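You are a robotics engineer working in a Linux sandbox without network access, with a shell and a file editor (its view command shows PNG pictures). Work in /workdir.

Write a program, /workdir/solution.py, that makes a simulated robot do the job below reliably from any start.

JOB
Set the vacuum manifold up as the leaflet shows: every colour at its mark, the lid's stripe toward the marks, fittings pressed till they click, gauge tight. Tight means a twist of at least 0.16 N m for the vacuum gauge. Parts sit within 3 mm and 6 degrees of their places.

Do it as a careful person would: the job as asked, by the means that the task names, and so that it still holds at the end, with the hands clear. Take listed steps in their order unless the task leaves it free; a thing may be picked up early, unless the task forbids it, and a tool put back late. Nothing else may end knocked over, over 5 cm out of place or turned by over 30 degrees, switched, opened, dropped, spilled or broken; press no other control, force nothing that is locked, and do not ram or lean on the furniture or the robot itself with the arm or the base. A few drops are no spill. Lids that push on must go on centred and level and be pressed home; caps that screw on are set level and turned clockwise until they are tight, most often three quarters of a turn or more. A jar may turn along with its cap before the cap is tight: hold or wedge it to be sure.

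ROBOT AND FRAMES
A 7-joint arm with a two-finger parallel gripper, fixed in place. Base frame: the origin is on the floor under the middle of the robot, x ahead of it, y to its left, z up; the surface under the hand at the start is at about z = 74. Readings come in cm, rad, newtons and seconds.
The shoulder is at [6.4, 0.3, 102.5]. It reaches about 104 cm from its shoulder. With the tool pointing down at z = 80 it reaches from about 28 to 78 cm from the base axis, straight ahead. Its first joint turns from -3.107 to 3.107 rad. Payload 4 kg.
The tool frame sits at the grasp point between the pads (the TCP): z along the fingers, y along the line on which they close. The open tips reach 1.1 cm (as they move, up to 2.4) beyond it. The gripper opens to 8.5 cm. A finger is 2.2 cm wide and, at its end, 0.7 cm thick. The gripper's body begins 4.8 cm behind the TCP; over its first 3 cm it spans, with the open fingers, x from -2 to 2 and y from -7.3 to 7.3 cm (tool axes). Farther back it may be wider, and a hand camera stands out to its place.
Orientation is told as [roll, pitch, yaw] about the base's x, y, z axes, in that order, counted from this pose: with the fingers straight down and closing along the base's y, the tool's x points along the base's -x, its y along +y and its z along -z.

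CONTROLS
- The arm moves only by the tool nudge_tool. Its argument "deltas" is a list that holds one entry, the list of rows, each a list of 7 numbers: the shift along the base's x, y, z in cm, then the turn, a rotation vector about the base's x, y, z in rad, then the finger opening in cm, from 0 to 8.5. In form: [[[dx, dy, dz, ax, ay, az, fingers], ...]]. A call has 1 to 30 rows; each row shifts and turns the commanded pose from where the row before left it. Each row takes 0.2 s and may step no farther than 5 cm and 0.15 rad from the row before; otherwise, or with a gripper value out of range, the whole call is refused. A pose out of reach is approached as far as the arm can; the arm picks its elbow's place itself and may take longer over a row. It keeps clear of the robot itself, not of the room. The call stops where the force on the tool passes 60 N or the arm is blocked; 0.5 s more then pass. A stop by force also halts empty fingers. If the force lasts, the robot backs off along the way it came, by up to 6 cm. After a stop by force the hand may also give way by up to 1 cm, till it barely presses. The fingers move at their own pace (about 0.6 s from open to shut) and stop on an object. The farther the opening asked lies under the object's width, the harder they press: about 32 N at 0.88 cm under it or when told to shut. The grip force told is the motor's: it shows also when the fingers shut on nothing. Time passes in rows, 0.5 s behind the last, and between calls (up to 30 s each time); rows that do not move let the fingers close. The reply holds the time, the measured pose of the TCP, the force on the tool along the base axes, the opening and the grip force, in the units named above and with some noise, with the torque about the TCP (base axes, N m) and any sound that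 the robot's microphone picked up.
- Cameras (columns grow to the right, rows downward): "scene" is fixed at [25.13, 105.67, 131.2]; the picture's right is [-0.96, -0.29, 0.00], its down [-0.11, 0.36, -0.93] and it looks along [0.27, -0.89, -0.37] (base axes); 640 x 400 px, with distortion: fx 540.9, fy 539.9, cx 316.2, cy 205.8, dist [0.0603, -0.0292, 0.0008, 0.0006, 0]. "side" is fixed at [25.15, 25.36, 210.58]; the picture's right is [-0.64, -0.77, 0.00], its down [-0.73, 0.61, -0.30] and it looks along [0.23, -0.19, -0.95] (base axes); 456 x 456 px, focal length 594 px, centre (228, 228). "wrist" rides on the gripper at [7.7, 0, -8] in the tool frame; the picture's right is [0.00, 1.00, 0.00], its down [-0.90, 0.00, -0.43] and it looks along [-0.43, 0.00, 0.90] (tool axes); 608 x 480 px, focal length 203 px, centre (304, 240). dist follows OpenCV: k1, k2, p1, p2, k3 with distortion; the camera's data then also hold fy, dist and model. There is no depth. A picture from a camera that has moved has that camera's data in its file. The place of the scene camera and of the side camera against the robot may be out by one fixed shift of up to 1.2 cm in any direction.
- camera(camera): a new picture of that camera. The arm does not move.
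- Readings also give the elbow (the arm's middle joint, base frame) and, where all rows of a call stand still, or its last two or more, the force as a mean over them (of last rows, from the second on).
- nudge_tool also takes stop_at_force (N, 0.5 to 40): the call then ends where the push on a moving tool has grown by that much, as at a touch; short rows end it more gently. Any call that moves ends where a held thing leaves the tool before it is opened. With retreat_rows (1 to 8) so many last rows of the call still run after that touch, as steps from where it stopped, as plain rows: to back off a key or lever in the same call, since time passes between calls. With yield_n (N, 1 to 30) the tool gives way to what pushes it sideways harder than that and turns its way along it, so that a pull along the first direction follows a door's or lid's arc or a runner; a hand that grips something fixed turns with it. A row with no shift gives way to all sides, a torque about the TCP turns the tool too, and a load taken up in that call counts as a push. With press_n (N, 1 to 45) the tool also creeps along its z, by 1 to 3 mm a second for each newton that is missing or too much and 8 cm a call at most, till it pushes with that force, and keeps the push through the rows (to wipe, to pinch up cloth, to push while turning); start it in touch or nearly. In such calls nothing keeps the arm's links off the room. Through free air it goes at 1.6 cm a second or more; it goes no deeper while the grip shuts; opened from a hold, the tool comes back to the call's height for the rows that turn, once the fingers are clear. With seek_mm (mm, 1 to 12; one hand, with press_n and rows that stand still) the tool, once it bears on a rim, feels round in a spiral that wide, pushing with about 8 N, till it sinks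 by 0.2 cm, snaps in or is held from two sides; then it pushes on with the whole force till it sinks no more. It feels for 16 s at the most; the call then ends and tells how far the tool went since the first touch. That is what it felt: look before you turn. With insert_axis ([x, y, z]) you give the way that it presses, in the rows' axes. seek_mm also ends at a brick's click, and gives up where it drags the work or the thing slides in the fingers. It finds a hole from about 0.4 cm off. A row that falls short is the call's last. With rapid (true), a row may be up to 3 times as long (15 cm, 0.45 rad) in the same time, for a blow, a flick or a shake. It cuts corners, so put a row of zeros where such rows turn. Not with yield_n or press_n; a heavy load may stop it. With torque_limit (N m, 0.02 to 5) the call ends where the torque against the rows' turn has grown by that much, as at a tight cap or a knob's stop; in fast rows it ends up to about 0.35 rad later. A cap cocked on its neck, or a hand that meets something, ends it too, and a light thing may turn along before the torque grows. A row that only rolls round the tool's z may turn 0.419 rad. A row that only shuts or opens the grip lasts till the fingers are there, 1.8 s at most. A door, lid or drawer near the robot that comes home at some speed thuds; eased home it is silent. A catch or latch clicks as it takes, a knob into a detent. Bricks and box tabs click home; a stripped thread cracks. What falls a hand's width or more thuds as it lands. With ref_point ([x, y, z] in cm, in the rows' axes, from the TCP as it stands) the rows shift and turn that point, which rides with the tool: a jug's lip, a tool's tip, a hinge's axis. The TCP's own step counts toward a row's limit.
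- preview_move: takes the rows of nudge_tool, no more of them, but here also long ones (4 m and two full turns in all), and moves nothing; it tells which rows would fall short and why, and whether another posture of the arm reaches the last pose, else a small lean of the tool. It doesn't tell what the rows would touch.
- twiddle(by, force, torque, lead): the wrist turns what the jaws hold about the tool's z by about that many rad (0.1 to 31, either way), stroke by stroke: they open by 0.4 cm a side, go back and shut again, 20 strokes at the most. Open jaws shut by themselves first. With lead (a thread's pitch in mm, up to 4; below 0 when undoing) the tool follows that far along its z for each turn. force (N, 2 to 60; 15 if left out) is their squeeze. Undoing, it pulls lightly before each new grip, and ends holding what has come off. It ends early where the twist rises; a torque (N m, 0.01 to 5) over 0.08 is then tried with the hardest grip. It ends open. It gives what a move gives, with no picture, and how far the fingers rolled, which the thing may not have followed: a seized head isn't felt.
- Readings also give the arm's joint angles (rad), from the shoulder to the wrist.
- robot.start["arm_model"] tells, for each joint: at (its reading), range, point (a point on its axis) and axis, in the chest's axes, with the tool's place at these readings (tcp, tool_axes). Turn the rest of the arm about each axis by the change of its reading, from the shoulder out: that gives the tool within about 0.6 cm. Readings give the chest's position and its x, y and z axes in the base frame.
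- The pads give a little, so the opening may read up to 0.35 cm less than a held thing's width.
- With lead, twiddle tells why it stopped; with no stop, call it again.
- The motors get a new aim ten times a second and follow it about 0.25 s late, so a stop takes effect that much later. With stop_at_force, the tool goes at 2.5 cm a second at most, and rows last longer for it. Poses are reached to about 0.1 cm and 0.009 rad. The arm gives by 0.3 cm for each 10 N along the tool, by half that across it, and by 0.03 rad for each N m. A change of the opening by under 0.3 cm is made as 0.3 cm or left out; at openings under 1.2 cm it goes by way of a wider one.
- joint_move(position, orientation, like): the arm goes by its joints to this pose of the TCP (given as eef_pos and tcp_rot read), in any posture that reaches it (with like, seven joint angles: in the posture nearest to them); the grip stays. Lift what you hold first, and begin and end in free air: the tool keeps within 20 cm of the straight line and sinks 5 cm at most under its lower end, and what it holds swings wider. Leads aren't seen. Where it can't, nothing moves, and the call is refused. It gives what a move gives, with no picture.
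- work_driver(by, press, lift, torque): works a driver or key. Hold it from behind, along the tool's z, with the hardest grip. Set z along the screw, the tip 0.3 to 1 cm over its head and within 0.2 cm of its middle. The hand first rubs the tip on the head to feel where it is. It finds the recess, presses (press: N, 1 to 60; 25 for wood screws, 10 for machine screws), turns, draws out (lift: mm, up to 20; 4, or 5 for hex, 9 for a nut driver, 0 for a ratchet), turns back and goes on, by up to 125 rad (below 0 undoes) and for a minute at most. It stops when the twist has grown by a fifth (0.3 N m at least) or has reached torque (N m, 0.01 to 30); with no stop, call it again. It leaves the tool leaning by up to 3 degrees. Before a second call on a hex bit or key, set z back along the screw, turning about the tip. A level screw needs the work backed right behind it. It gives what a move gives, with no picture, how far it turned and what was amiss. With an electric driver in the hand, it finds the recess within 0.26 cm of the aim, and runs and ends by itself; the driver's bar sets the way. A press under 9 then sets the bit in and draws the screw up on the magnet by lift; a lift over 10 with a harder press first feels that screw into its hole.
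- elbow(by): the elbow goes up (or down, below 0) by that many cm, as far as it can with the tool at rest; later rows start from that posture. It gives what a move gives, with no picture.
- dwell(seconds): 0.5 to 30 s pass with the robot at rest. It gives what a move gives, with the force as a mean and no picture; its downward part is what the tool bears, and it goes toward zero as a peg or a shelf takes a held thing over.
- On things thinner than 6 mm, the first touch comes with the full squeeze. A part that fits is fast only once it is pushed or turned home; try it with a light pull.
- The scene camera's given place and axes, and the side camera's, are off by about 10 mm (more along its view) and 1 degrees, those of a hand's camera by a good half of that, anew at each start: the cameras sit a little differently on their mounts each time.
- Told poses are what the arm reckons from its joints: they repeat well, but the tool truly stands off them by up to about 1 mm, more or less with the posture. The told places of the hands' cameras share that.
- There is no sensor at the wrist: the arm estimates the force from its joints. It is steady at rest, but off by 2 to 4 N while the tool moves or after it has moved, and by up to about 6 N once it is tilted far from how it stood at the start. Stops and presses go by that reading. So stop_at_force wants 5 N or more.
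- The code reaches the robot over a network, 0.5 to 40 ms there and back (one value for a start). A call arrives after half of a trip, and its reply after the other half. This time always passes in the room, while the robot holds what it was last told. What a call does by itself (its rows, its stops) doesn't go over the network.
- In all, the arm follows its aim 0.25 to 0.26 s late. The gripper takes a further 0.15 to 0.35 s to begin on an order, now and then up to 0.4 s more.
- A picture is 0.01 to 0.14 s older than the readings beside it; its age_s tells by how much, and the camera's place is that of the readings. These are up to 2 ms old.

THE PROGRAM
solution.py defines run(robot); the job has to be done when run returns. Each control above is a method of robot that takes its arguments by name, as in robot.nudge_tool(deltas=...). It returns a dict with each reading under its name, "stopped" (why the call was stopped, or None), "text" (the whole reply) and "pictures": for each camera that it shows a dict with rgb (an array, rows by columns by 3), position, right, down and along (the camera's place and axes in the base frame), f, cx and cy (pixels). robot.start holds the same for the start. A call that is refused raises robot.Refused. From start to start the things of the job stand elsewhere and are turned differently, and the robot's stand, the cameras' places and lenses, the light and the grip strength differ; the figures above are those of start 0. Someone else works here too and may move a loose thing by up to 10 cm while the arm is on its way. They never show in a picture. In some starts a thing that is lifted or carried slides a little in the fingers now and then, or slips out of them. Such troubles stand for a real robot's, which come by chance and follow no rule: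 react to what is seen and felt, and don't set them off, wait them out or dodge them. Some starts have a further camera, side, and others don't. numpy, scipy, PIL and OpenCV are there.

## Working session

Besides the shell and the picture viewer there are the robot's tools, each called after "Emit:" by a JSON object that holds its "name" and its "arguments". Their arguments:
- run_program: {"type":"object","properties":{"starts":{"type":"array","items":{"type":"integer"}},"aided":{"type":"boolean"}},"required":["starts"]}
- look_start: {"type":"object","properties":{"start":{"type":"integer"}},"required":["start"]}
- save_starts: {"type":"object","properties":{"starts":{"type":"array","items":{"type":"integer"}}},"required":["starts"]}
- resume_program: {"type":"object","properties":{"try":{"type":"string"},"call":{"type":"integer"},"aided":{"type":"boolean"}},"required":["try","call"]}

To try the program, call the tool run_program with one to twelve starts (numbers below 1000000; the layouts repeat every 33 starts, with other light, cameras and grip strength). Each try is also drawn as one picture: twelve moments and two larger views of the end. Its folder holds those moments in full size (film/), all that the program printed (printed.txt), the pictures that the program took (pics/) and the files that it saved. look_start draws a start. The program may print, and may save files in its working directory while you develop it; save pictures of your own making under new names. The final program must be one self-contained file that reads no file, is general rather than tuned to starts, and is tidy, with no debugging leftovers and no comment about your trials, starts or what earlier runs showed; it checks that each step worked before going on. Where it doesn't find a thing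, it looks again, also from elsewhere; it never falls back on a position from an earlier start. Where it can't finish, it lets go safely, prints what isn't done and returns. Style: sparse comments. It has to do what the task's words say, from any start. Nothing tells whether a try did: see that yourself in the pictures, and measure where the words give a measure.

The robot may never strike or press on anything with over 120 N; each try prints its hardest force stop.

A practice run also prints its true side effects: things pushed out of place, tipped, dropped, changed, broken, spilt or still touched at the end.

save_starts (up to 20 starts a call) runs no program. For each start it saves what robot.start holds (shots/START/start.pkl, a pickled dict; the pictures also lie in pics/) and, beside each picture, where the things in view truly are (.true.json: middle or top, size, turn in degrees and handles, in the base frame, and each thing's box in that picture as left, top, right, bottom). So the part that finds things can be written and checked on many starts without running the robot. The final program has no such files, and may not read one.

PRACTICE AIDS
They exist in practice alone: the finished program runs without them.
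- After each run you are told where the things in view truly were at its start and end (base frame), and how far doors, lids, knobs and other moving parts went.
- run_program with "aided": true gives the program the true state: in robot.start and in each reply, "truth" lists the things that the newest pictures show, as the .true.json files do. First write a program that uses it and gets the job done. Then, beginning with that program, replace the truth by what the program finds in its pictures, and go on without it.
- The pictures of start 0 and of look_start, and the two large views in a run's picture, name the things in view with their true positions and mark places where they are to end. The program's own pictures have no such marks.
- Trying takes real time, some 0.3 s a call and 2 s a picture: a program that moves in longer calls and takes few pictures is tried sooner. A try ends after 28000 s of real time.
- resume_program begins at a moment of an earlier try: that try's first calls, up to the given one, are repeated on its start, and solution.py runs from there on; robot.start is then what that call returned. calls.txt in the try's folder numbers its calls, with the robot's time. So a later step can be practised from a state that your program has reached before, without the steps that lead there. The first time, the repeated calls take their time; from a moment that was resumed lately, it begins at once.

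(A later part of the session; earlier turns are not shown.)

```bash
cd /workdir; cat src/e_arm.py; sed -n 1,200p src/g_job.py
```

```text
# ---------------------------------------------------------------- the arm

SHOULDER = np.array([6.0, 0.0, 102.49])
UPPER, FORE, HAND = 42.08, 31.44, 30.95
Q_HIGH = np.array([3.054, 2.199, 3.054, 2.53, 3.054, 2.042, 3.054])
Q_LOW = np.array([-3.054, -2.199, -3.054, 0.035, -3.054, -2.042, -3.054])
OPEN, REACH = 8.5, 88.0


def axis_turns(angles, i, j):
    M = np.tile(np.eye(3), (len(angles), 1, 1))
    M[:, i, i], M[:, j, j], M[:, j, i], M[:, i, j] = np.cos(angles), np.cos(angles), np.sin(angles), -np.sin(angles)
    return M


def wrist(pose):
    return pose.p - HAND * pose.R[:, 2] - SHOULDER


def postures(pose, swivel=np.linspace(-0.9, 0.9, 19)):
    """Joint angles that reach a tool pose, for each elbow swivel and both wrist branches."""
    d = np.linalg.norm(wrist(pose))
    if not 25 < d < UPPER + FORE - 0.6:
        return np.zeros((0, 7)), np.zeros(0)
    u = wrist(pose) / d
    along = (UPPER ** 2 - FORE ** 2 + d * d) / (2 * d)
    up = unit(Z - u[2] * u)
    elbow = along * u + np.sqrt(UPPER ** 2 - along ** 2) * (np.outer(np.cos(swivel), up) + np.outer(np.sin(swivel), np.cross(u, up)))
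    q1, q2 = np.arctan2(elbow[:, 1], elbow[:, 0]), np.arccos(elbow[:, 2] / UPPER)
    A = axis_turns(q1, 0, 1) @ axis_turns(q2, 2, 0)
    fore = np.einsum("nji,nj->ni", A, (d * u - elbow) / FORE)
    q3, q4 = np.arctan2(-fore[:, 1], fore[:, 0]), np.arccos(np.clip(fore[:, 2], -1, 1))
    M = (A @ axis_turns(-q3, 0, 1) @ axis_turns(q4, 2, 0)).transpose(0, 2, 1) @ (pose.R * [-1, -1, 1])
    q5, q6, q7 = -np.arctan2(M[:, 1, 2], M[:, 0, 2]), np.arccos(np.clip(M[:, 2, 2], -1, 1)), -np.arctan2(M[:, 2, 1], -M[:, 2, 0])
    return np.r_[np.c_[q1, q2, q3, q4, q5, q6, q7], np.c_[q1, q2, q3, q4, wrap(q5 + PI), -q6, wrap(q7 + PI)]], np.r_[swivel, swivel]


def room(q):
    return np.minimum(q - Q_LOW, Q_HIGH - q).min(-1)


def forward(q):
    """The tool's pose and the Jacobian at these joint angles."""
    R, p, axes, points = np.eye(3), SHOULDER, [], []
    for axis, length, angle in zip((Z, Y, -Z, Y, -Z, Y, -Z), (0, 0, UPPER, 0, FORE, 0, HAND), q):
        axes.append(R @ axis), points.append(p)
        R = R @ turn(axis * angle)
        p = p + length * R[:, 2]
    return Pose(p, R * [-1, -1, 1]), np.r_[np.cross(axes, p - np.array(points)).T / 30, np.transpose(axes)]


def sample(poses, step=2.5, swing=0.13):
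    out = []
    for a, b in zip(poses, poses[1:]):
        twist = a.twist_to(b)
        n = int(max(np.linalg.norm(twist[:3]) / step, np.linalg.norm(twist[3:]) / swing)) + 1
        out += [a.moved(twist * (k + 1) / n) for k in range(n)]
    return out


def track(q, poses):
    """The joint angles that the arm ends with after following the poses, or None if it cannot follow them."""
    least = min(0.06, room(q) - 0.02)
    for goal in sample([forward(q)[0], *poses]) + [poses[-1]]:
        pose, J = forward(q)
        step = J.T @ np.linalg.solve(J @ J.T + 1e-6 * np.eye(6), pose.twist_to(goal) / (30, 30, 30, 1, 1, 1))
        q = q + step
        if room(q) < least or q[3] < 0.2 or np.abs(step).max() > 0.45:
            return None
    return q


def aimed(spin=0.0, lean=0.0, toward=0.0):
    """Fingers down with the camera toward the heading `spin`, then leant so that they point toward the heading `toward`."""
    return turn(level(toward - PI / 2) * lean) @ turn(Z * (spin + PI)) @ DOWN


class Arm:
    """The robot's moves. `pose` is the measured pose of the tool and `aim` the commanded one."""

    def __init__(self, robot):
        self.robot, self.grip, self.clicked = robot, OPEN, False
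        self.read(robot.start)

    def read(self, reply, aim=None):
        self.reply, self.stopped = reply, reply["stopped"]
        self.pose = Pose(reply["eef_pos"], Rotation.from_euler("xyz", reply["tcp_rot"]).as_matrix() @ DOWN)
        self.q, self.opening, self.force = np.array(reply["joint angles"]), reply["opening"], np.array(reply["force"])
        for sound in re.findall("snap|click|pop", str(reply.get("heard"))):
            self.clicked = sound != "pop"
        log("  HEARD", reply["heard"]) if "heard" in reply else 0  #DBG
        self.aim = self.pose if aim is None or self.stopped else aim
        return not self.stopped

    def send(self, poses, **options):
        for i in range(0, len(poses), 30):
            part = poses[i:i + 30]
            rows = [[*map(float, a.twist_to(b)), self.grip] for a, b in zip([self.aim] + part, part)]
            if not self.read(self.robot.nudge_tool(deltas=[rows], **options), None if "press_n" in options else part[-1]):
                return False
        return True

    def move(self, *poses, step=4.0, swing=0.14, grip=None, **options):
        if grip is not None:
            self.grip = float(np.clip(grip, 0, OPEN))
        rows = []
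        for before, a, b in zip((self.aim, self.aim) + poses, (self.aim,) + poses, poses):
            corner = (a.p - before.p) @ (b.p - a.p) < 0.9 * np.linalg.norm(a.p - before.p) * np.linalg.norm(b.p - a.p)
            rows += rows[-1:] * int(corner) + sample([a, b], step, swing)
        return self.send(rows, **options)

    def stay(self, rows=1, grip=None, **options):
        if grip is not None:
            self.grip = float(np.clip(grip, 0, OPEN))
        return self.send([self.aim] * rows, **options)

    def exact(self, goal):
        """The pose to command so that the measured one becomes the goal."""
        return goal.moved(self.pose.twist_to(self.aim))

    def jump(self, pose, q):
        angles = Rotation.from_matrix(pose.R @ DOWN).as_euler("xyz")
        try:
            return self.read(self.robot.joint_move(position=pose.p.tolist(), orientation=angles.tolist(), like=q.tolist()), pose)
        except self.robot.Refused:
            return False


def reachable(pose):
    q = postures(pose, np.array([-0.5, 0, 0.5]))[0]
    return len(q) > 0 and room(q).max() > 0.12


def drawn_in(pose):
    """The pose, shifted toward the base as far as it takes to be well in reach."""
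    x, y, z = wrist(pose)
    return pose + np.array([x, y, 0]) * min(0, np.sqrt(max(71.5 ** 2 - z * z, 0)) / np.hypot(x, y) - 1)


def eased(pose):
    """The pose, leant away from the base by up to four degrees if it takes that to be in reach."""
    for lean in deg(np.arange(0, 4.1, 0.5)):
        leant = pose * Pose(1.7 * Z, turn(level(heading(pose.p - SHOULDER) - PI / 2) @ pose.R * lean)) * Pose(-1.7 * Z)
        if np.linalg.norm(wrist(leant)) < 71.9 and np.linalg.norm(wrist(leant + 3.5 * Z)) < 72.6:
            break
    return leant


def routes(start, goal, gap):
    """Ways from one pose to another along which gap(pose) stays safe, the shortest first."""
    tight = [(end.p, gap(end) - 0.1) for end in (start, goal)]

    def safe(pose):
        return gap(pose) > min([1.2] + [least + 0.25 * max(0, np.linalg.norm((pose.p - p)[:2]) - 1) for p, least in tight])

    w = rotvec(goal.R @ start.R.T)
    turns = [[start.R, goal.R]]
    if np.linalg.norm(w) > 0.5:
        spin = 2 * np.arctan2(w[2] * np.tan(np.linalg.norm(w) / 2), np.linalg.norm(w))
        lean = rotvec(turn(-Z * spin) @ goal.R @ start.R.T)
        for whole in (spin, spin - 2 * PI * np.sign(spin)):
            turns.append([turn(Z * whole * t) @ turn(lean * t) @ start.R for t in np.linspace(0, 1, 7)])
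        upright = [align(end.R[:, 2], -Z) @ end.R for end in (start, goal)]
        spin = rotvec(upright[1] @ upright[0].T)[2]
        for whole in (spin, spin - 2 * PI * np.sign(spin)):
            turns.append([start.R] + [turn(Z * whole * t) @ upright[0] for t in np.linspace(0, 1, 4)] + [goal.R])
    for rotations in turns:
        ways = []
        for rise in (None, 0, 3, 6, 10, 15):
            ends = [start.p, goal.p] if rise is None else [np.r_[e.p[:2], max(start.p[2], goal.p[2]) + rise] for e in (start, goal)]
            way = [Pose(ends[0] + (ends[1] - ends[0]) * k / (len(rotations) - 1), R) for k, R in enumerate(rotations)]
            ways.append([drawn_in(pose) for pose in way if min(np.abs(end.twist_to(pose)).max() for end in (start, goal)) > 1e-6] + [goal])
        yield (way for way in ways if all(map(safe, sample([start, *way], 2.0))))


def plans(q, start, goal, gap, then=()):
    """Clear ways that the arm can follow, each with the joint angles at its end and after the poses `then`."""
    ends = []
    for ways in routes(start, goal, gap):
        for way in islice(ways, 1):
            end = track(q, way)
            if end is not None and then:
                end = track(end, list(then))
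            if end is not None and all(np.abs(end - other).max() > 0.5 for other in ends):
                ends.append(end)
                yield way, end


# ---------------------------------------------------------------- the job

HOME = Pose((50, 0, 103), aimed(0, 0.25, 0))
TRIES = 6
PRESSES = (15, 24, 30, 36, 44)
FORK = 0.6  # the fingers' opening for pushing


class Setback(Exception):
    """A step went wrong and has to be begun again."""


class Hand:
    """Looking, taking and carrying."""

    def __init__(self, robot):
        self.robot, self.arm, self.lens, self.scene = robot, Arm(robot), Lens(), Scene()
        self.held, self.hold, self.grip, self.width, self.lifted, self.slid = None, None, None, 0.0, 0.0, None
        self.troubles = (Setback, robot.Refused, ValueError)
        self.rounds, self.doubted, self.idle, self.failed = 0, np.zeros(3), np.zeros(3), []

    def look(self):
        view = View(self.robot.camera(camera="wrist")["pictures"]["wrist"], self.arm.opening, self.lens)
        self.lens.offsets.append(view.tool.twist_to(self.arm.pose))
        view.tool = view.tool.moved(np.median(self.lens.offsets, 0))
        return view

    def clearance(self, *openings, thing=None, hold=None):
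        """A function that tells how far the hand, and a thing held in it, keep from everything else."""
        obstacles = self.scene.obstacles(thing)
        load = hold(thing.hull()) if hold else None
        return lambda pose: min([obstacles.hand_gap(pose, o) for o in openings] + ([obstacles.gap(pose(load))] if hold else []))

    def move(self, *poses, **options):
        if not self.arm.move(*poses, **options):
            raise Setback(self.arm.stopped)

    def set_fingers(self, opening):
        """Opens or closes the empty fingers, after rising till they have room for it."""
        arm = self.arm
        if abs(opening - arm.opening) > 0.15:
            gap = self.clearance(*np.linspace(arm.opening, opening, 4))
            self.rise(arm.aim.p[2] + next((h for h in range(12) if gap(arm.aim + h * Z) > 0.7), 12))
            arm.stay(1, grip=opening)

    def go(self, goal, easy=False):
        """Moves to a pose by a clear way, if there is one."""
        gap = self.clearance(self.arm.opening, thing=self.held, hold=self.hold)
        if reachable(goal) and gap(goal) > 0.9:
            for way, q in plans(self.arm.q, self.arm.aim, goal, gap):
                if not easy or abs(q[4]) < 1.5 and abs(q[2]) < 0.9:
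                    self.move(*way)
                    return True
        return False

    def rise(self, height=100.0):
        for shift in (Z * (height - self.arm.aim.p[2]), Z * 0.6 * (height - self.arm.aim.p[2]) - 5 * X, 4 * Z, Z):
            if self.arm.aim.p[2] < height and track(self.arm.q, [self.arm.aim + shift]) is not None:
                self.move(self.arm.aim + shift)

    def rest(self):
        """Takes up the posture from which the table is reached best."""
        self.rise()
        high = HOME + 4 * Z
        self.go(Pose(high.p, self.arm.aim.R)) or self.go(high)
        q = postures(high, np.zeros(1))[0]
        if not self.arm.jump(high, q[np.abs(q[:, 4]).argmin()]):
            raise Setback("no way to the rest pose")
        self.arm.stay(2, grip=OPEN)

    def lookouts(self, points, eyes, costs):
        """Clear tool poses that show the points from one of the camera places `eyes`, the cheapest first."""
        outward = heading(points.mean(0) - SHOULDER)
        turns = np.array([self.arm.aim.R] + [aimed(outward + deg(spin), deg(lean), outward) for lean in (0, 15, 30, 45) for spin in range(-150, 151, 30)])
        rays = np.einsum("rji,epj->erpi", turns @ self.lens.mount.R, points[None] - eyes[:, None])
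        u, v = np.moveaxis(rays[..., :2] / np.maximum(rays[..., 2:], 0.1), -1, 0)
        hidden = (np.abs(u) > 1.3) | (v < -1.05) | (v > 0.12)
        for solid in self.held.opaque(self.hold) if self.held else ():
            hidden |= solid.hides(self.lens.mount(rays), self.lens.mount.p)
        places = eyes[:, None] - turns @ self.lens.mount.p
        reach = np.linalg.norm(places - HAND * turns[:, :, 2] - SHOULDER, axis=2)
        cost = np.add.outer(costs, [0.25 * np.linalg.norm(rotvec(R @ self.arm.aim.R.T)) + 0.4 * (1 + R[2, 2]) for R in turns])
        cost += 4 * hidden.mean(2) + 0.3 * np.hypot(u.mean(2), v.mean(2) + 0.35) + 99 * (np.abs(reach - 49) > 22)
        gap = self.clearance(self.width, thing=self.held, hold=self.hold) if self.held else self.clearance(OPEN, 5.0, 1.0)
        poses = (Pose(places[e, r], turns[r]) for e, r in zip(*np.unravel_index(np.argsort(cost, None)[:400], cost.shape)) if cost[e, r] < 90)
        return (pose for pose in poses if gap(pose) > 1.0)

    def peer(self, points, eyes, costs):
        """Takes a picture of the points from the cheapest camera place that can be reached, or else from farther off."""
        if not self.held:
            self.set_fingers(OPEN)
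        middle = points.mean(0)
        for stretch in (1, 1.1, 1.5):
            if any(self.go(pose, easy=not self.held) for pose in islice(self.lookouts(points, middle + (eyes - middle) * stretch, costs), 12)):
                return self.look()
            if not self.held:
                self.rest()
        raise Setback("no place to look from")

    def look_at(self, thing, others=()):
        """A close picture of a thing, from another side than the other views."""
        points = thing.pose(thing.hull())
        points = points[::len(points) // 24 + 1]
        standing = bool(thing.keys) and thing.upright
        winged = thing in self.scene.stopcocks and thing.seat.holds(thing, thing.pose)
        distance, tilt = (9.5, 22) if winged else (12.5, 32 if standing else 18) if thing.keys else (19, 22)
        blockers = [b for b in self.scene.blockers(thing) if b.distance(thing.centre) < 14]
        eyes, costs = [], []
        for slope, azimuth in product((10, 20, 30, 42), range(0, 360, 30)):
            ray = level(deg(azimuth)) * np.sin(deg(slope)) + Z * np.cos(deg(slope))
            hidden = np.any([b.hides(points, thing.centre + ray * distance) for b in blockers] + [np.zeros(len(points))], 0).mean()
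            apart = min([np.linalg.norm(np.cross(ray, unit(v.eye.p - thing.centre))) for v in others], default=1)
            behind = winged * (1 - np.cos(deg(azimuth) - thing.pose.yaw))
            for stretch in (1, 1.25, 1.6):
                eyes.append(thing.centre + ray * distance * stretch)
                costs.append(3 * hidden + abs(slope - tilt) / 40 + 1.5 * (stretch - 1) + 4 * max(0, 0.6 - apart) + behind)
        return self.peer(points, np.array(eyes), np.array(costs))

    def look_down(self, point, height, size):
        """A picture of a square of the table, from about above it."""
        shifts = lattice([-8, -4, 0], [-3, 0, 3], [0, 3, 7]).reshape(-1, 3)
        return self.peer(point + corners((-size, -size, 0), (size, size, 0)), point + height * Z + shifts, np.linalg.norm(shifts, axis=1) / 6)

    def area(self, centre=None, size=0):
        if centre is not None:
            return centre[0] - size, centre[0] + size, centre[1] - size, centre[1] + size
        x, y, _ = self.scene.tank.pose.p
        return x - 32, x + 30, y - 62, y + 62

    def scan(self):
        """Pictures of the whole working area; each round takes them from other places."""
        x, y, _ = self.scene.tank.pose.p + 5 * level(2.4 * self.rounds) * (self.rounds > 0)
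        self.rounds += 1
        return [self.look_down(np.array((x + dx, y + dy, TABLE)), 29, 12) for dx, dy in ((-6, 40), (-4, 19), (-12, 0), (-4, -22), (0, -44))]

    def scan_tray(self):
        tray = self.scene.parts_tray.pose
        side = 1 if self.rounds % 2 else -1
        spots = [(-4, 6 * side), (4, -6 * side), (4, 6 * side), (12, 7 * side), (12, -5 * side)] + [(20, 6), (20, -6), (9, 14), (9, -14)] * (self.rounds > 1)
        return [self.look_down(tray((x, y, 1)), 19.5, 7) for x, y in spots] if tray else []

    def look_closer(self, poses):
        """A picture of the tank from the first of the poses that can be reached, in a list."""
        if not any(self.go(drawn_in(pose)) for pose in poses):
            return []
        view = self.look()
        seen = find_tank([view])
        if seen and np.linalg.norm(seen.p - self.scene.tank.pose.p) > 3.5:
            raise Setback("the tank has been moved")
        return [view]

    def learn_lens(self, views, strict):
        self.scene.tank.pose, agreed = calibrate(self.lens, self.scene.tank.pose, views)
        if strict and not agreed:
            raise Setback("the views of the tank disagree")

    def survey(self, strict):
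        """Finds the tank, learns how the camera sits, and looks for all things."""
        scene, near = self.scene, self.look_first()
        marks = scene.tank.pose((0, MARK_Y, MARK_Z))
        self.find_table(near)
        for spin, lean, toward, back in ((110, 5, 0, (7, 0, 14.5)), (60, 30, 90, (4, 0, 16.5)), (-60, 30, -90, (4, 0, 16.5)), (-120, 10, 0, (7, 0, 14.5))):
            R = aimed(deg(spin), deg(lean), deg(toward))
            near += self.look_closer(Pose(marks - R @ back + rise * Z, R) for rise in (0, 3, 6))
        self.learn_lens(near, strict)
        views = near + self.scan()
        self.find_table(views)
        scene.search([t for t in scene.things[2:] if not t.keys or t in scene.tubes], views, self.area())
        R = aimed(0, deg(5), 0)
        low = self.look_closer(Pose(marks - R @ (8, 0, height), R) for height in range(5, 14))
        self.learn_lens(near + low, strict)
        views += low + self.scan_tray()
        scene.search(scene.things[2:], views, self.area(), keen=0.08)

    def find_table(self, views):
        """Finds the table top, and the leaflet that stands behind the tank."""
        scene = self.scene
        x, y, _ = scene.tank.pose.p
        scene.ground = Ground(views)
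        scene.search([scene.leaflet], views, (x + 7, x + 25, y - 30, y + 30))

    def look_first(self):
        """Pictures from the rest pose or beside it, till they show the tank."""
        View(self.robot.start["pictures"]["wrist"], self.arm.opening, self.lens)
        self.rest()
        views = []
        for shift in ((0, 0, 0), (4, -14, -2), (4, 14, -2), (-6, 0, 3)):
            if self.go(HOME + shift):
                views.append(self.look())
                self.scene.tank.pose = find_tank(views)
                if self.scene.tank.pose:
                    return views
        raise Setback("the tank is not to be seen")

    def confirm(self, thing, views):
        """Fits a thing and its neighbours to new views; looks round it for those that are not where they were."""
        scene, centre = self.scene, thing.centre
        lost = []
        for other in sorted((t for t in scene.things[2:] if t.pose and (t is thing or not t.done)), key=lambda t: bool(t.keys)):
            if other is thing or other.keys and np.linalg.norm(other.centre - centre) < 8 or not other.keys and other.solids(other.pose)[0].distance(centre) < 6:
```

```bash
cd /workdir; sed -n 200,444p src/g_job.py
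```

```text
            if other is thing or other.keys and np.linalg.norm(other.centre - centre) < 8 or not other.keys and other.solids(other.pose)[0].distance(centre) < 6:
                result = scene.refit(other, views, (8, 5, 3, 2, 1.5))
                if other is thing and merit(result) < thing.least + 0.15:
                    result = max(result, scene.refit(thing, views, (16, 12, 8, 5, 3, 2, 1.5)), key=merit)
                log("  refit", other.name, "%.2f %d" % (result.score, result.count), result.pose(other.pivot) - other.centre)  #DBG
                placed = other is thing and thing.keys and result.count > 40 and (
                    result.edges > 0.33 and thing.seat.holds(thing, result.pose) or result.edges > 0.45 and scene.slotted(thing, result.pose))
                if placed or merit(result) > other.least + 0.08 and (other is thing or result.count > 120):
                    other.pose, other.merit = result.pose, merit(result)
                elif other is thing or result.count > 200 and merit(result) < other.least - 0.1:
                    lost.append(other)
        unknown = [t for t in scene.things[2:] if t.keys and (not t.pose or t in lost or thing in lost and t.colour == thing.colour and not t.done
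                                                              and np.linalg.norm(t.centre - centre) < 8)]
        wanted = [t for t in lost if not t.keys] + unknown
        missing = scene.search(wanted, views, self.area(centre, 12)) if wanted else []
        log("  searched", [t.name for t in wanted], "missing", [t.name for t in missing]) if wanted else 0  #DBG
        if thing in missing:
            thing.last, thing.pose = thing.pose, None
        return bool(thing.pose) and np.linalg.norm(thing.centre - centre) < 2

    def hunt(self, thing):
        """Looks for a missing thing round where it was, then on the whole table, then in the tray."""
        scene, views = self.scene, []
        if thing.last:
            spot = np.r_[thing.last(thing.pivot)[:2], max(TABLE, thing.last.p[2] - 3)]
            views = [self.look_down(spot + 7 * level(self.rounds + k * 2 * PI / 3), 20, 7) for k in range(3)]
            scene.search([t for t in scene.things[2:] if not t.pose], views, self.area(spot, 14), keen=0.1)
        for scan in (self.scan, self.scan_tray)[:1 + bool(thing.keys)]:
            if not thing.pose:
                views += scan()
                self.follow_tank(views)
                scene.search([t for t in scene.things[2:] if not t.pose or not t.done], views, self.area(), keen=0.07 if scan == self.scan else 0.14)

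    def find(self, thing):
        """Makes sure where a thing is now. Gives the close views that show it."""
        for _ in range(4):
            if not thing.pose:
                self.hunt(thing)
            if thing.pose:
                views = [self.look_at(thing)]
                views.append(self.look_at(thing, views))
                if self.confirm(thing, views):
                    return views
        raise Setback("not found")

    def follow_tank(self, views):
        """Sees whether the tank has been moved, and if so takes its new place. Tells whether the views show it."""
        scene = self.scene
        result = fit_flat(MARKS, scene.tank.pose, views, reaches=(8, 5, 3, 2), blockers=scene.blockers(scene.tank, self.held) + self.load())
        pose = result.pose if merit(result) > 0.35 else find_tank(views)
        log("  tank %.2f" % merit(result), pose and pose.p - scene.tank.pose.p)  #DBG
        if pose and np.abs(pose.twist_to(scene.tank.pose) * (1, 1, 1, 0, 0, 10)).max() > 0.4:
            scene.place(scene.tank, pose + (TABLE - pose.p[2]) * Z)
        return bool(pose)

    def load(self):
        return self.held.opaque(self.arm.pose * self.hold) if self.held else []

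    def check_tank(self):
        """Looks at the marks, to be sure where the tank stands."""
        tank = self.scene.tank
        for height in (19, 27, 33):
            eyes = lattice([-6, 0, 6], [-8, -11, -14], [height, height + 3]).reshape(-1, 3)
            if self.follow_tank([self.peer(tank.pose([mark.centre for mark in MARKS]), tank.pose(eyes), np.abs(eyes[:, 1]) / 20)]):
                return
        raise Setback("the tank is not to be seen")

    def takes(self, thing, grips, without=()):
        """The grips that are clear and in reach, each with its opening, the best first."""
        obstacles, out = self.scene.obstacles(thing, *without), []
        for grip in grips:
            tool = thing.pose * grip.pose
            if 26 < np.linalg.norm(wrist(tool)) < 72.0:
                options = []
                for slack in (0.35, 0.7, 1.1, 1.8):
                    opening = min(grip.width + slack, OPEN)
                    gap = min(obstacles.hand_gap(tool, opening, 0.8), obstacles.hand_gap(tool, grip.width, 0.8) if slack < 0.4 else 1)
                    if gap < 0.18 or min(obstacles.hand_gap(tool + h * Z, opening, 0.2) for h in (0.7, 1.5, 2.5, 3.5)) < 0.18:
                        break
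                    options.append((grip.cost + 3 * max(0, 0.32 - gap) + 1.2 * max(0, 0.9 - slack) + 0.1 * abs(slack - 1.1), opening))
                if options:
                    out.append((*min(options), grip))
        return [(grip, opening) for _, opening, grip in sorted(out, key=lambda o: o[0])]

    def puts(self, thing, grip, width, target, least=0.1):
        """The tool poses that set a gripped thing at the target and can let go there, the best first."""
        obstacles, out = self.scene.obstacles(thing), []
        for pose in target.poses:
            tool = pose * grip
            q = [postures(end, np.zeros(1))[0] for end in (tool, tool + target.above * Z)]
            if len(q[0]) and len(q[1]) and tool.R[2, 2] < 0.05:
                gaps = [min(obstacles.hand_gap(tool + h * Z, width, 1.0), obstacles.hand_gap(tool + h * Z, width + 0.4, 1.0) + 0.15) for h in {0, target.spare}]
                ease = min(room(q[0]).max(), room(q[1]).max(), 0.5)
                if max(gaps) > least and ease > 0.1:
                    out.append((-5 * min(*gaps, 0.6) - 2 * ease + 0.3 * (1 - tool.R[:2, 2] @ unit(tool.p - SHOULDER)[:2]), tool))
        return [tool for _, tool in sorted(out, key=lambda o: o[0])]

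    def lift_height(self, thing, tool, gap):
        return next((h for h in np.arange(3.0, 14) if gap(tool + h * Z) > 0.9), 14.0)

    def shunned(self, tool, more=()):
        """Whether a tool pose is much like one that has been tried in vain."""
        return any(np.linalg.norm(tool.p - other.p) < 0.6 and np.linalg.norm(rotvec(tool.R @ other.R.T)) < 0.1 for other in [*self.failed, *more])

    def choose(self, thing, grips, target, tries=24):
        """A grip, its opening and the way to it, such that the thing can then be carried to the target."""
        seen = []
        for grip, opening in self.takes(thing, grips):
            tool = thing.pose * grip.pose
            ends = not self.shunned(tool, seen) and reachable(tool) and self.puts(thing, grip.pose, grip.width, target)
            if not ends:
                continue
            seen.append(tool)
            if len(seen) > tries:
                break
            laden = self.clearance(grip.width, thing=thing, hold=grip.pose.inv())
            lifted = tool + self.lift_height(thing, tool, laden) * Z
            for way, q in plans(self.arm.q, self.arm.aim, tool + 3.5 * Z, self.clearance(opening), [tool, lifted]):
                for end in ends[:8]:
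                    if any(plans(q, lifted, end + target.above * Z, laden, [end])):
                        log("  grip", "cost %.2f" % grip.cost, "open %.2f" % opening, "lean %.0f" % np.degrees(between(tool.R[:, 2], -Z)), grip.pose.p, "axis", grip.pose.R[2], "tried", len(seen))  #DBG
                        return grip, opening, way
        return None

    def reach(self, thing, views, grip, opening, way):
        """Sets the open fingers round a thing, after a last look at it."""
        arm, before = self.arm, thing.pose
        self.set_fingers(opening)
        self.move(*way)
        arm.stay(2)
        view = self.look()
        alone, result = (self.scene.refit(thing, v) for v in ([view], views + [view, view]))
        aside = np.linalg.norm(np.cross(alone.pose(thing.pivot) - thing.centre, unit(thing.centre - view.eye.p)))
        log("  last look %.2f %d aside %.2f, all %.2f" % (alone.edges, alone.count, aside, result.score), result.pose(thing.pivot) - thing.centre)  #DBG
        if alone.count < 30 or alone.edges > (0.22 if thing.keys else 0.6 * thing.least) and aside < 0.6:
            thing.pose = thing.plumb(result.pose) if before.R[2, 2] > 0.9999 and result.pose.R[2, 2] > 0.99 else result.pose
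        elif np.linalg.norm(self.doubted - thing.centre) > 0.4:
            self.doubted = thing.centre
            raise Setback("it has been moved")
        change = align(before.R[:, 2], thing.pose.R[:, 2]) if thing.keys else thing.pose.R @ before.R.T
        tool = Pose(thing.centre, change) * Pose(-before(thing.pivot)) * before * grip.pose
        tool += max(0, 0.25 - self.scene.obstacles(thing).hand_gap(tool, grip.width, 0.5)) * Z
        self.failed.append(before * grip.pose)
        self.move(arm.exact(tool + 3 * Z), step=1.2)
        if self.scene.obstacles().hand_gap(tool + 1.2 * Z, opening) > 0.3:
            self.move(arm.exact(tool + 1.2 * Z), step=1.2)
        arm.move(arm.exact(tool), step=0.3, stop_at_force=9)
        log("  at grip", arm.pose.p - tool.p, arm.force, arm.stopped)  #DBG
        if arm.pose.p[2] > tool.p[2] + 0.25:
            raise Setback("the fingers met something")

    def take(self, thing, views, grip, opening, way):
        self.reach(thing, views, grip, opening, way)
        self.shut(thing, grip)
        self.lift()

    def shut(self, thing, grip):
        """Closes the fingers on a thing, which thereby lines up with the pads."""
        arm = self.arm
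        arm.clicked = False
        arm.stay(1, grip=0)
        log("  shut %.2f of %.2f" % (arm.opening, grip.width), arm.reply["gripper_force"], arm.force, arm.stopped)  #DBG
        if arm.opening < 0.2 or abs(arm.opening - grip.width + 0.1) > 0.4 and not grip.rough:
            raise Setback("the grip is not right")
        self.failed.pop()
        self.held, self.grip, self.width = thing, grip, arm.opening + 0.1 if grip.rough else grip.width
        self.hold = hold = arm.pose.inv() * thing.pose
        if grip.rough:
            return
        pinch = hold.inv()((0, 0, finger_tip(grip.width) - 0.7))
        if thing.keys:
            pinch, change = Z * pinch[2], align(hold.R[:, 2], hold.R[:, 2] * (1, 0, 1))
        else:
            k = np.abs(hold.R[1]).argmax()
            pinch[k], change = 0, align(hold.R[:, k], Y * np.sign(hold.R[1, k]))
        self.hold = Pose(hold(pinch) * (1, 0, 1), change) * Pose(-hold(pinch)) * hold

    def holding(self):
        return bool(self.held) and self.arm.opening > max(0.15, 0.15 if self.grip.rough else self.width - 0.5)

    def check_grip(self):
        if not self.holding():
            raise Setback("it has slipped out")

    def check_hold(self, view):
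        """Refines where the held thing sits in the fingers; it may have slid."""
        self.check_grip()
        thing, own = self.held, copy(view)
        own.tool = Pose()
        pinch, hold = Z * (finger_tip(self.width) - 0.7), self.hold
        sight = unit((pinch - self.lens.mount.p) * (1, 0, 1))
        axes = np.c_[np.cross(Y, sight), Y, sight]

        def place(x):
            return Pose(pinch + axes @ x[:3], turn(x[3:6])) * Pose(-pinch) * hold * flat((0, 0, 0), x[6])

        spin = thing.spin if thing.keys else 1e-4
        rock = 0.04 if self.grip.by_rim else 0.012
        firm = fit(thing.model, place, [0.08, 0.1, 0.04, rock, rock, 0.01, spin], [own], (5, 3, 2, 1.5))
        slid = fit(thing.model, place, [0.4, 0.1, 0.25, rock + 0.01, 0.12, 0.02, spin], [own], (14, 9, 6, 4, 2.5, 1.5))
        log("  hold firm %.2f %d" % (firm.score, firm.count), firm.x, "slid %.2f" % slid.score, slid.x)  #DBG
        self.hold = (slid if slid.score > 1.15 * firm.score + 0.03 + 0.2 * abs(slid.x[2] * bool(thing.keys)) else firm).pose

    def lift(self):
        """Lifts the held thing clear, and sees that it still sits well in the fingers."""
        arm, before = self.arm, self.hold
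        self.lifted = self.lift_height(self.held, arm.aim, self.clearance(self.width, thing=self.held, hold=self.hold))
        self.idle = arm.force
        self.move(arm.aim + 1 * Z, step=0.4, stop_at_force=9)
        self.move(arm.aim + (self.lifted - 1) * Z, step=2)
        if self.grip.rough:
            self.width = arm.opening + 0.1
            return self.check_grip()
        self.check_hold(self.look())
        pinch = Z * (finger_tip(self.width) - 0.7)
        slide = np.linalg.norm(self.hold(before.inv()(pinch)) - pinch)
        if slide > max(0.3, self.grip.contact - 0.7) and self.slid is not self.held:
            self.slid = self.held
            raise Setback("it slides in the fingers")

    def carry(self, target):
        """Brings the held thing over the target."""
        arm, thing = self.arm, self.held
        gap = self.clearance(self.width, thing=thing, hold=self.hold)
        for end in self.puts(thing, self.hold.inv(), self.width, target, -0.2):
            for way, _ in plans(arm.q, arm.aim, end + target.above * Z, gap, [end]):
                self.move(*way, step=3, swing=0.12)
                return end
        raise Setback("no way to carry it")

    def let_go(self):
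        """Opens the fingers as far as there is room, and draws them back."""
        arm, thing = self.arm, self.held
        thing.pose, self.held, self.hold = arm.pose * self.hold, None, None
        others = self.scene.obstacles(thing)
        opening = max([self.width + 0.3] + [o for o in self.width + np.array([0.5, 0.7, 1.0, 1.4]) if o <= OPEN and others.hand_gap(arm.pose, o) > 0.3])
        arm.stay(1, grip=opening)
        arm.stay(2)
        gap = self.clearance(opening)
        steps = [[arm.aim + d * h for h in np.arange(0.7, 12, 0.7)] for d in (Z, -arm.aim.R[:, 2], unit(Z - arm.aim.R[:, 2]))]
        steps = [s[:next((k for k in range(3, len(s)) if gap(s[k]) > 1.3), len(s)) + 1] for s in steps]
        way = max(steps, key=lambda s: min(gap(pose) for pose in s) - 9 * (track(arm.q, s[-1:]) is None))
        self.move(way[1], step=0.5)
        self.move(way[-1], step=1.5)
        arm.aim = arm.pose
```

```bash
cd /workdir; sed -n 1,260p src/h_steps.py
```

```text
class Job(Hand):
    """The leaflet's steps."""

    def sight(self, seat, view):
        """Refines the place of a seat's parent from a picture taken just over it. Tells whether it is still about there."""
        scene, there = self.scene, True
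        chain = [t for t in (scene.parts_tray, scene.tank, scene.rack, scene.lid) if seat.parent.rides_on(t)]
        for thing in chain:
            riders = [t for t in scene.things if t.keys and t.rides_on(thing)] * (thing is scene.lid)
            model = thing.dressed(riders) if thing is scene.lid else thing.model
            blockers = scene.blockers(thing, self.held, scene.tank, *riders) + self.load()
            result = fit_flat(model, thing.pose, [view], shift=0.15, rise=0.06, spin=0.01, reaches=(6, 4, 2.5, 1.5), blockers=blockers)
            if result.count > 40 and result.score < 1.3 * thing.sure:
                wider = fit_flat(model, thing.pose, [view], shift=0.6, spin=0.04, reaches=(16, 10, 6, 4, 2.5, 1.5), blockers=blockers)
                result = wider if wider.score > 1.3 * result.score else result
            log("  sight", thing.name, "%.2f %d" % (result.score, result.count), result.x[[0, 1, 2, 5]] * (1, 1, 1, 57.3) if result.count else 0)  #DBG
            if result.count > 40:
                there = result.score > thing.sure
                if there and (thing is chain[-1] or np.hypot(*result.x[:2]) > 0.25):
                    scene.place(thing, result.pose + -result.x[2] * Z)
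        return there

    def hover(self, seat, gap):
        """Sets the held thing upright just over its seat, by pictures of both."""
        arm = self.arm
        for _ in range(3):
            view = self.look()
            self.check_hold(view)
            if not self.sight(seat, view):
                self.rise(arm.aim.p[2] + 3)
                self.check_tank()
                self.carry(seat.target())
                view = self.look()
                if not self.sight(seat, view):
                    raise Setback("its place is not to be seen")
            now = arm.pose * self.hold
            if len(seat.yaws) < 3:
                want = min(seat.target().poses, key=lambda pose: abs(wrap(pose.yaw - now.yaw)))
            else:
                want = Pose(seat.pose.p, align(now.R[:, 2], Z) @ now.R)
            want += (seat.depth + gap) * Z
            error = now.twist_to(want)
            log("  hover error", error)  #DBG
            self.move(arm.exact(want * self.hold.inv()), step=0.5, swing=0.05, stop_at_force=12)
            if np.linalg.norm(error[:2]) < 0.2 and np.linalg.norm(error[3:]) < 0.04:
                break
        self.move(arm.exact(want * self.hold.inv()), step=0.5)

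    def offset(self, seat):
        """The held thing's distance beside its seat, and its height over it."""
        off = (self.arm.pose * self.hold).p - seat.pose.p
        return np.hypot(*off[:2]), off[2]

    def where(self, seat):  #DBG
        now = self.arm.pose * self.hold  #DBG
        return "%s tilt %s F %s" % ((now.p - seat.pose.p) @ seat.pose.R, (now.R[:2, 2] * 57.3).round(1), self.arm.force)  #DBG

    def push(self, force, rows=2, **options):
        """Presses straight down, giving way to the side load that the last press built up."""
        arm = self.arm
        aside = 0.015 * (arm.force - self.idle) * (1, 1, 0) * (arm.force[2] - self.idle[2] > 6)
        if arm.send([arm.aim + aside] * rows, press_n=float(force), insert_axis=[0, 0, -1], **options):
            arm.aim = arm.pose + -(arm.force - self.idle) * (0.015, 0.015, 0.06)
        log("  push", force, options, {k: v for k, v in arm.reply.items() if k not in KNOWN})  #DBG

    def tap(self, seat, goal):
        """Brings the held thing's tip down at a point till it touches. Tells where it came to rest, counted from the seat."""
        arm = self.arm
        now = arm.pose * self.hold
        if np.linalg.norm((goal - now.p)[:2]) > 0.03:
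            raised = arm.pose + max(0.4, LUER + 0.4 - self.offset(seat)[1]) * Z
            over = raised + (goal - now.p) * (1, 1, 0)
            self.move(arm.exact(raised), arm.exact(over), step=0.4)
            self.move(arm.exact(over))
        arm.move(arm.aim + -(self.offset(seat)[1] + 0.45) * Z, step=0.12, stop_at_force=5)
        log("  tap", self.where(seat), bool(arm.stopped))  #DBG
        return (arm.pose * self.hold).p - seat.pose.p

    def probe(self, seat):
        """Taps round the expected place of a narrow hole till the held thing's tip drops in, and not off the rim's outer edge. Tells whether it has."""
        spots = lattice(*[np.arange(-0.88, 0.89, 0.04)] * 2, [0])[:, :, 0]
        sight = unit((self.arm.pose(self.lens.mount.p) - seat.pose.p) * (1, 1, 0))
        expected = (4 + (spots @ sight / 0.14) ** 2 + (spots @ np.cross(Z, sight) / 0.09) ** 2) ** -3

        def likeliest(chance):
            return spots[np.unravel_index(cv2.GaussianBlur(chance, (0, 0), 1.5).argmax(), chance.shape)]

        touches, goal, testing = [], (self.arm.pose * self.hold).p, False
        for _ in range(22):
            touches.append(self.tap(seat, goal))
            rim, chance = max(LUER - 0.1, *(touch[2] for touch in touches)), expected
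            for touch in touches:
                distance, sunk = np.linalg.norm((spots - touch)[..., :2], axis=2), touch[2] < rim - 0.42
                inside, outside = ramp(distance, 0.15, 0.06), ramp(distance, 0.58, 0.78)
                chance = chance * (0.02 + (inside + outside if sunk else 1 - inside - outside))
            odds = sunk * (touch[2] > -0.33) * (chance * inside).sum() / (chance * outside).sum()
            if odds > 30:
                return True
            testing = odds > 1 and not testing
            goal = seat.pose.p + (touch + 0.3 * unit((touch - likeliest(chance * outside)) * (1, 1, 0)) if testing else likeliest(chance))
        return False

    def lower(self, seat, attempt):
        """Lowers the held thing into a wide opening, and feels for it if it bears on the rim. Tells whether it is in."""
        arm, deep = self.arm, seat.depth > 2
        arm.move(arm.aim + -(0.45 + min(seat.depth + 0.05, 1.6)) * Z, step=0.2 if deep else 0.15, stop_at_force=6)
        log("  lowered", self.where(seat), bool(arm.stopped))  #DBG
        if self.offset(seat)[1] > seat.depth - 0.35 or deep and arm.stopped:
            self.push(6, seek_mm=(2 if self.held.keys else 3) + 0.5 * attempt)
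            log("  sought", self.where(seat))  #DBG
        aside, height = self.offset(seat)
        if height > max(seat.depth - 0.35, 0.2) or aside > (0.9 if seat.parent is self.scene.parts_tray else 0.45):
            return False
        if deep and height > 0.3:
            arm.move(arm.aim + -(height - 0.4) * Z, step=0.4, stop_at_force=8)
            arm.move(arm.aim + -(self.offset(seat)[1] + 0.3) * Z, step=0.15, stop_at_force=6)
            log("  down", self.where(seat), bool(arm.stopped))  #DBG
        return self.offset(seat)[1] < max(0.6, seat.spare + 0.1)

    def insert(self, seat, pressing):
        """Works the held thing into its seat, and if asked presses it till it clicks."""
        arm, narrow = self.arm, seat.depth == LUER
        for attempt in range(3 if narrow else 4):
            self.hover(seat, 0.45)
            self.idle = arm.force
            log("  over", self.where(seat))  #DBG
            if (self.probe(seat) if narrow else self.lower(seat, attempt)) and (not pressing or self.press(seat, PRESSES[:2 + attempt])):
                return
            self.move(arm.aim + (seat.depth + 0.8 - self.offset(seat)[1]) * Z, step=0.4, stop_at_force=20)
        raise Setback("it does not go in")

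    def bring(self, thing, views, seat):
        """Sets a thing into a seat, if there is a grip for that. A plug or column held from above is pressed home at once."""
        scene = self.scene
        choice = self.choose(thing, thing.grips(), seat.target())
        if not choice:
            return False
        self.take(thing, views, *choice)
        if thing is scene.lid:
            self.check_tank()
        self.carry(seat.target())
        self.insert(seat, seat.depth == LUER and thing not in scene.stopcocks and (self.hold.R[2, 2] < -0.95 or self.grip.by_rim))
        if thing is scene.lid:
            self.press(seat, (12,))
        fast = seat.depth == LUER and self.arm.clicked and thing not in scene.stopcocks
        self.let_go()
        if fast:
            self.settle(thing)
        return True

    def holes(self, thing, shunned=None):
        """Free holes of the tray in which a column can stand: the narrow ones first, and of these the roomiest."""
        tray = self.scene.parts_tray
        loose = self.scene.obstacles(thing, tray)
        seats = [Seat(tray, (x, y, 1.4), top - 1.4, spare=1.3) for x, _, top in BARS[1:] for y in BAR_HOLES if tray.pose]
        loose.floor, space = -99, {}
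        for seat in seats:
            space[seat] = loose.gap(seat.pose(np.outer(np.arange(seat.depth, 8), Z)), 5)
            if shunned:
                space[seat] *= min(1, np.linalg.norm(seat.pose.p - shunned.centre) / 16) ** 2
        return sorted((s for s in seats if space[s] > 1.6), key=lambda s: (s.point[0], 0.02 * np.linalg.norm(s.pose.p[:2]) - space[s]))[:5]

    def goals(self, thing):
        """Where a thing goes next: a lying column is first stood up in the tray, to be taken from above."""
        return self.holes(thing) if thing in self.scene.columns and not thing.upright else [thing.seat]

    def rests(self, thing):
        """Poses in which a thing can lie on a bare part of the table, well in reach."""
        scene = self.scene
        obstacles = scene.obstacles(thing)
        size = max(thing.length / 2, 2) if thing.keys else 10
        spots = scene.ground.bare[(scene.ground.bare[:, :2] % 2 == 0).all(1)]
        spots = spots[np.abs(np.linalg.norm(spots[:, :2], axis=1) - 52) < 16]
        space = np.array([min(obstacles.solids and min(s.distance(p + 0.5 * Z) for s in obstacles.solids), scene.ground.margin(p) - 1, size + 5) for p in spots])
        poses = []
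        for spot in spots[np.argsort(-space + 0.03 * np.linalg.norm(spots - thing.centre, axis=1))[:1 if thing.keys else 12]]:
            for yaw in deg(np.arange(0, 360, 15)):
                if thing.keys:
                    side = heading(thing.pose.R[2]) if not thing.upright else 0
                    pose = Pose(spot + (thing.radius + 0.1) * Z, turn(Z * yaw) @ turn(-Y * PI / 2) @ turn(-Z * side)) * Pose(-np.array(thing.pivot))
                else:
                    pose = flat(spot, yaw)
                points = pose(thing.hull())
                if Obstacles(obstacles.solids, 0).gap(points) > 1.2 and scene.ground.margin(points).min() > 1:
                    poses.append(pose)
        return poses

    def shift(self, thing, views):
        """Lays a thing where it can be taken well, if there is a grip for that."""
        before, poses = thing.pose, []
        for pose in self.rests(thing) if self.takes(thing, thing.spare_grips()) else ():
            thing.pose = pose
            goals = [seat.target() for seat in self.goals(thing)[:1] if seat.ready]
            for grip, _ in self.takes(thing, sorted(thing.grips(), key=lambda g: g.cost)[:24])[:4]:
                if reachable(pose * grip.pose) and all(self.puts(thing, grip.pose, grip.width, goal) for goal in goals):
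                    poses.append(pose)
                    break
        thing.pose = before
        choice = self.choose(thing, thing.spare_grips(), Target(poses))
        if not choice:
            return False
        self.take(thing, views, *choice)
        self.set_down(self.carry(Target(poses)))
        return True

    def set_down(self, end):
        arm = self.arm
        self.check_grip()
        self.idle = arm.force
        if arm.move(arm.exact(end + 1 * Z), step=0.5, stop_at_force=7):
            arm.move(arm.exact(end + -0.1 * Z), step=0.2, stop_at_force=6)
        if arm.pose.p[2] > end.p[2] + 0.6:
            self.push(6, seek_mm=3)
            arm.move(Pose(np.r_[arm.pose.p[:2], end.p[2]], arm.aim.R), step=0.3, stop_at_force=6)
        self.let_go()

    def reach_from_above(self, thing, views):
        """Sets the open fingers round a seated thing along its axis; at a stopcock, with the camera over the wing."""
        facing = thing.pose.yaw if thing in self.scene.stopcocks else heading(thing.centre - SHOULDER)
        thing.pose, grips = thing.plumb(thing.pose), thing.top_grips()
        for grip in grips:
            grip.pose = thing.pose.inv() * eased(thing.pose * grip.pose)
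            grip.cost += 10 * abs(wrap((thing.pose * grip.pose).yaw - facing))
        for grip, opening in self.takes(thing, grips):
            tool = thing.pose * grip.pose
            for way, _ in plans(self.arm.q, self.arm.aim, tool + 3.5 * Z, self.clearance(opening), [tool]):
                self.reach(thing, views, grip, opening, way)
                return grip
        raise Setback("no grip from above")

    def tighten(self):
        """Screws the held gauge in. Tells whether it has become tight."""
        arm = self.arm
        for _ in range(6):
            arm.read(self.robot.twiddle(by=12.0, force=15, torque=0.22, lead=1.0))
            log("  twiddle", arm.pose.p, arm.stopped, arm.reply["fingers rolled"])  #DBG
            if "torque asked" in arm.reply["text"]:
                return True
        return False

    def press(self, seat, forces=PRESSES):
        """Presses the held thing ever harder till it clicks, then eases off. Tells whether it clicked."""
        start = self.offset(seat)[1]
        for force in forces:
            if not self.arm.clicked and self.offset(seat)[1] > start - 0.7:
                self.push(force, 7)
                log("  pressed", force, self.where(seat))  #DBG
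        self.push(max(self.idle[2], 0) + 3, 8)
        log("  eased", self.where(seat))  #DBG
        return self.arm.clicked

    def wing_error(self, pose):
        """The turn that would make a stopcock's wing point toward the marks."""
        return wrap(self.scene.tank.pose.yaw - PI / 2 - pose.yaw)

    def rolls(self, *angles):
        """Tool poses for turning the hand about its axis by one angle after another, if the wrist can do that."""
        totals = np.cumsum((0,) + angles)
```

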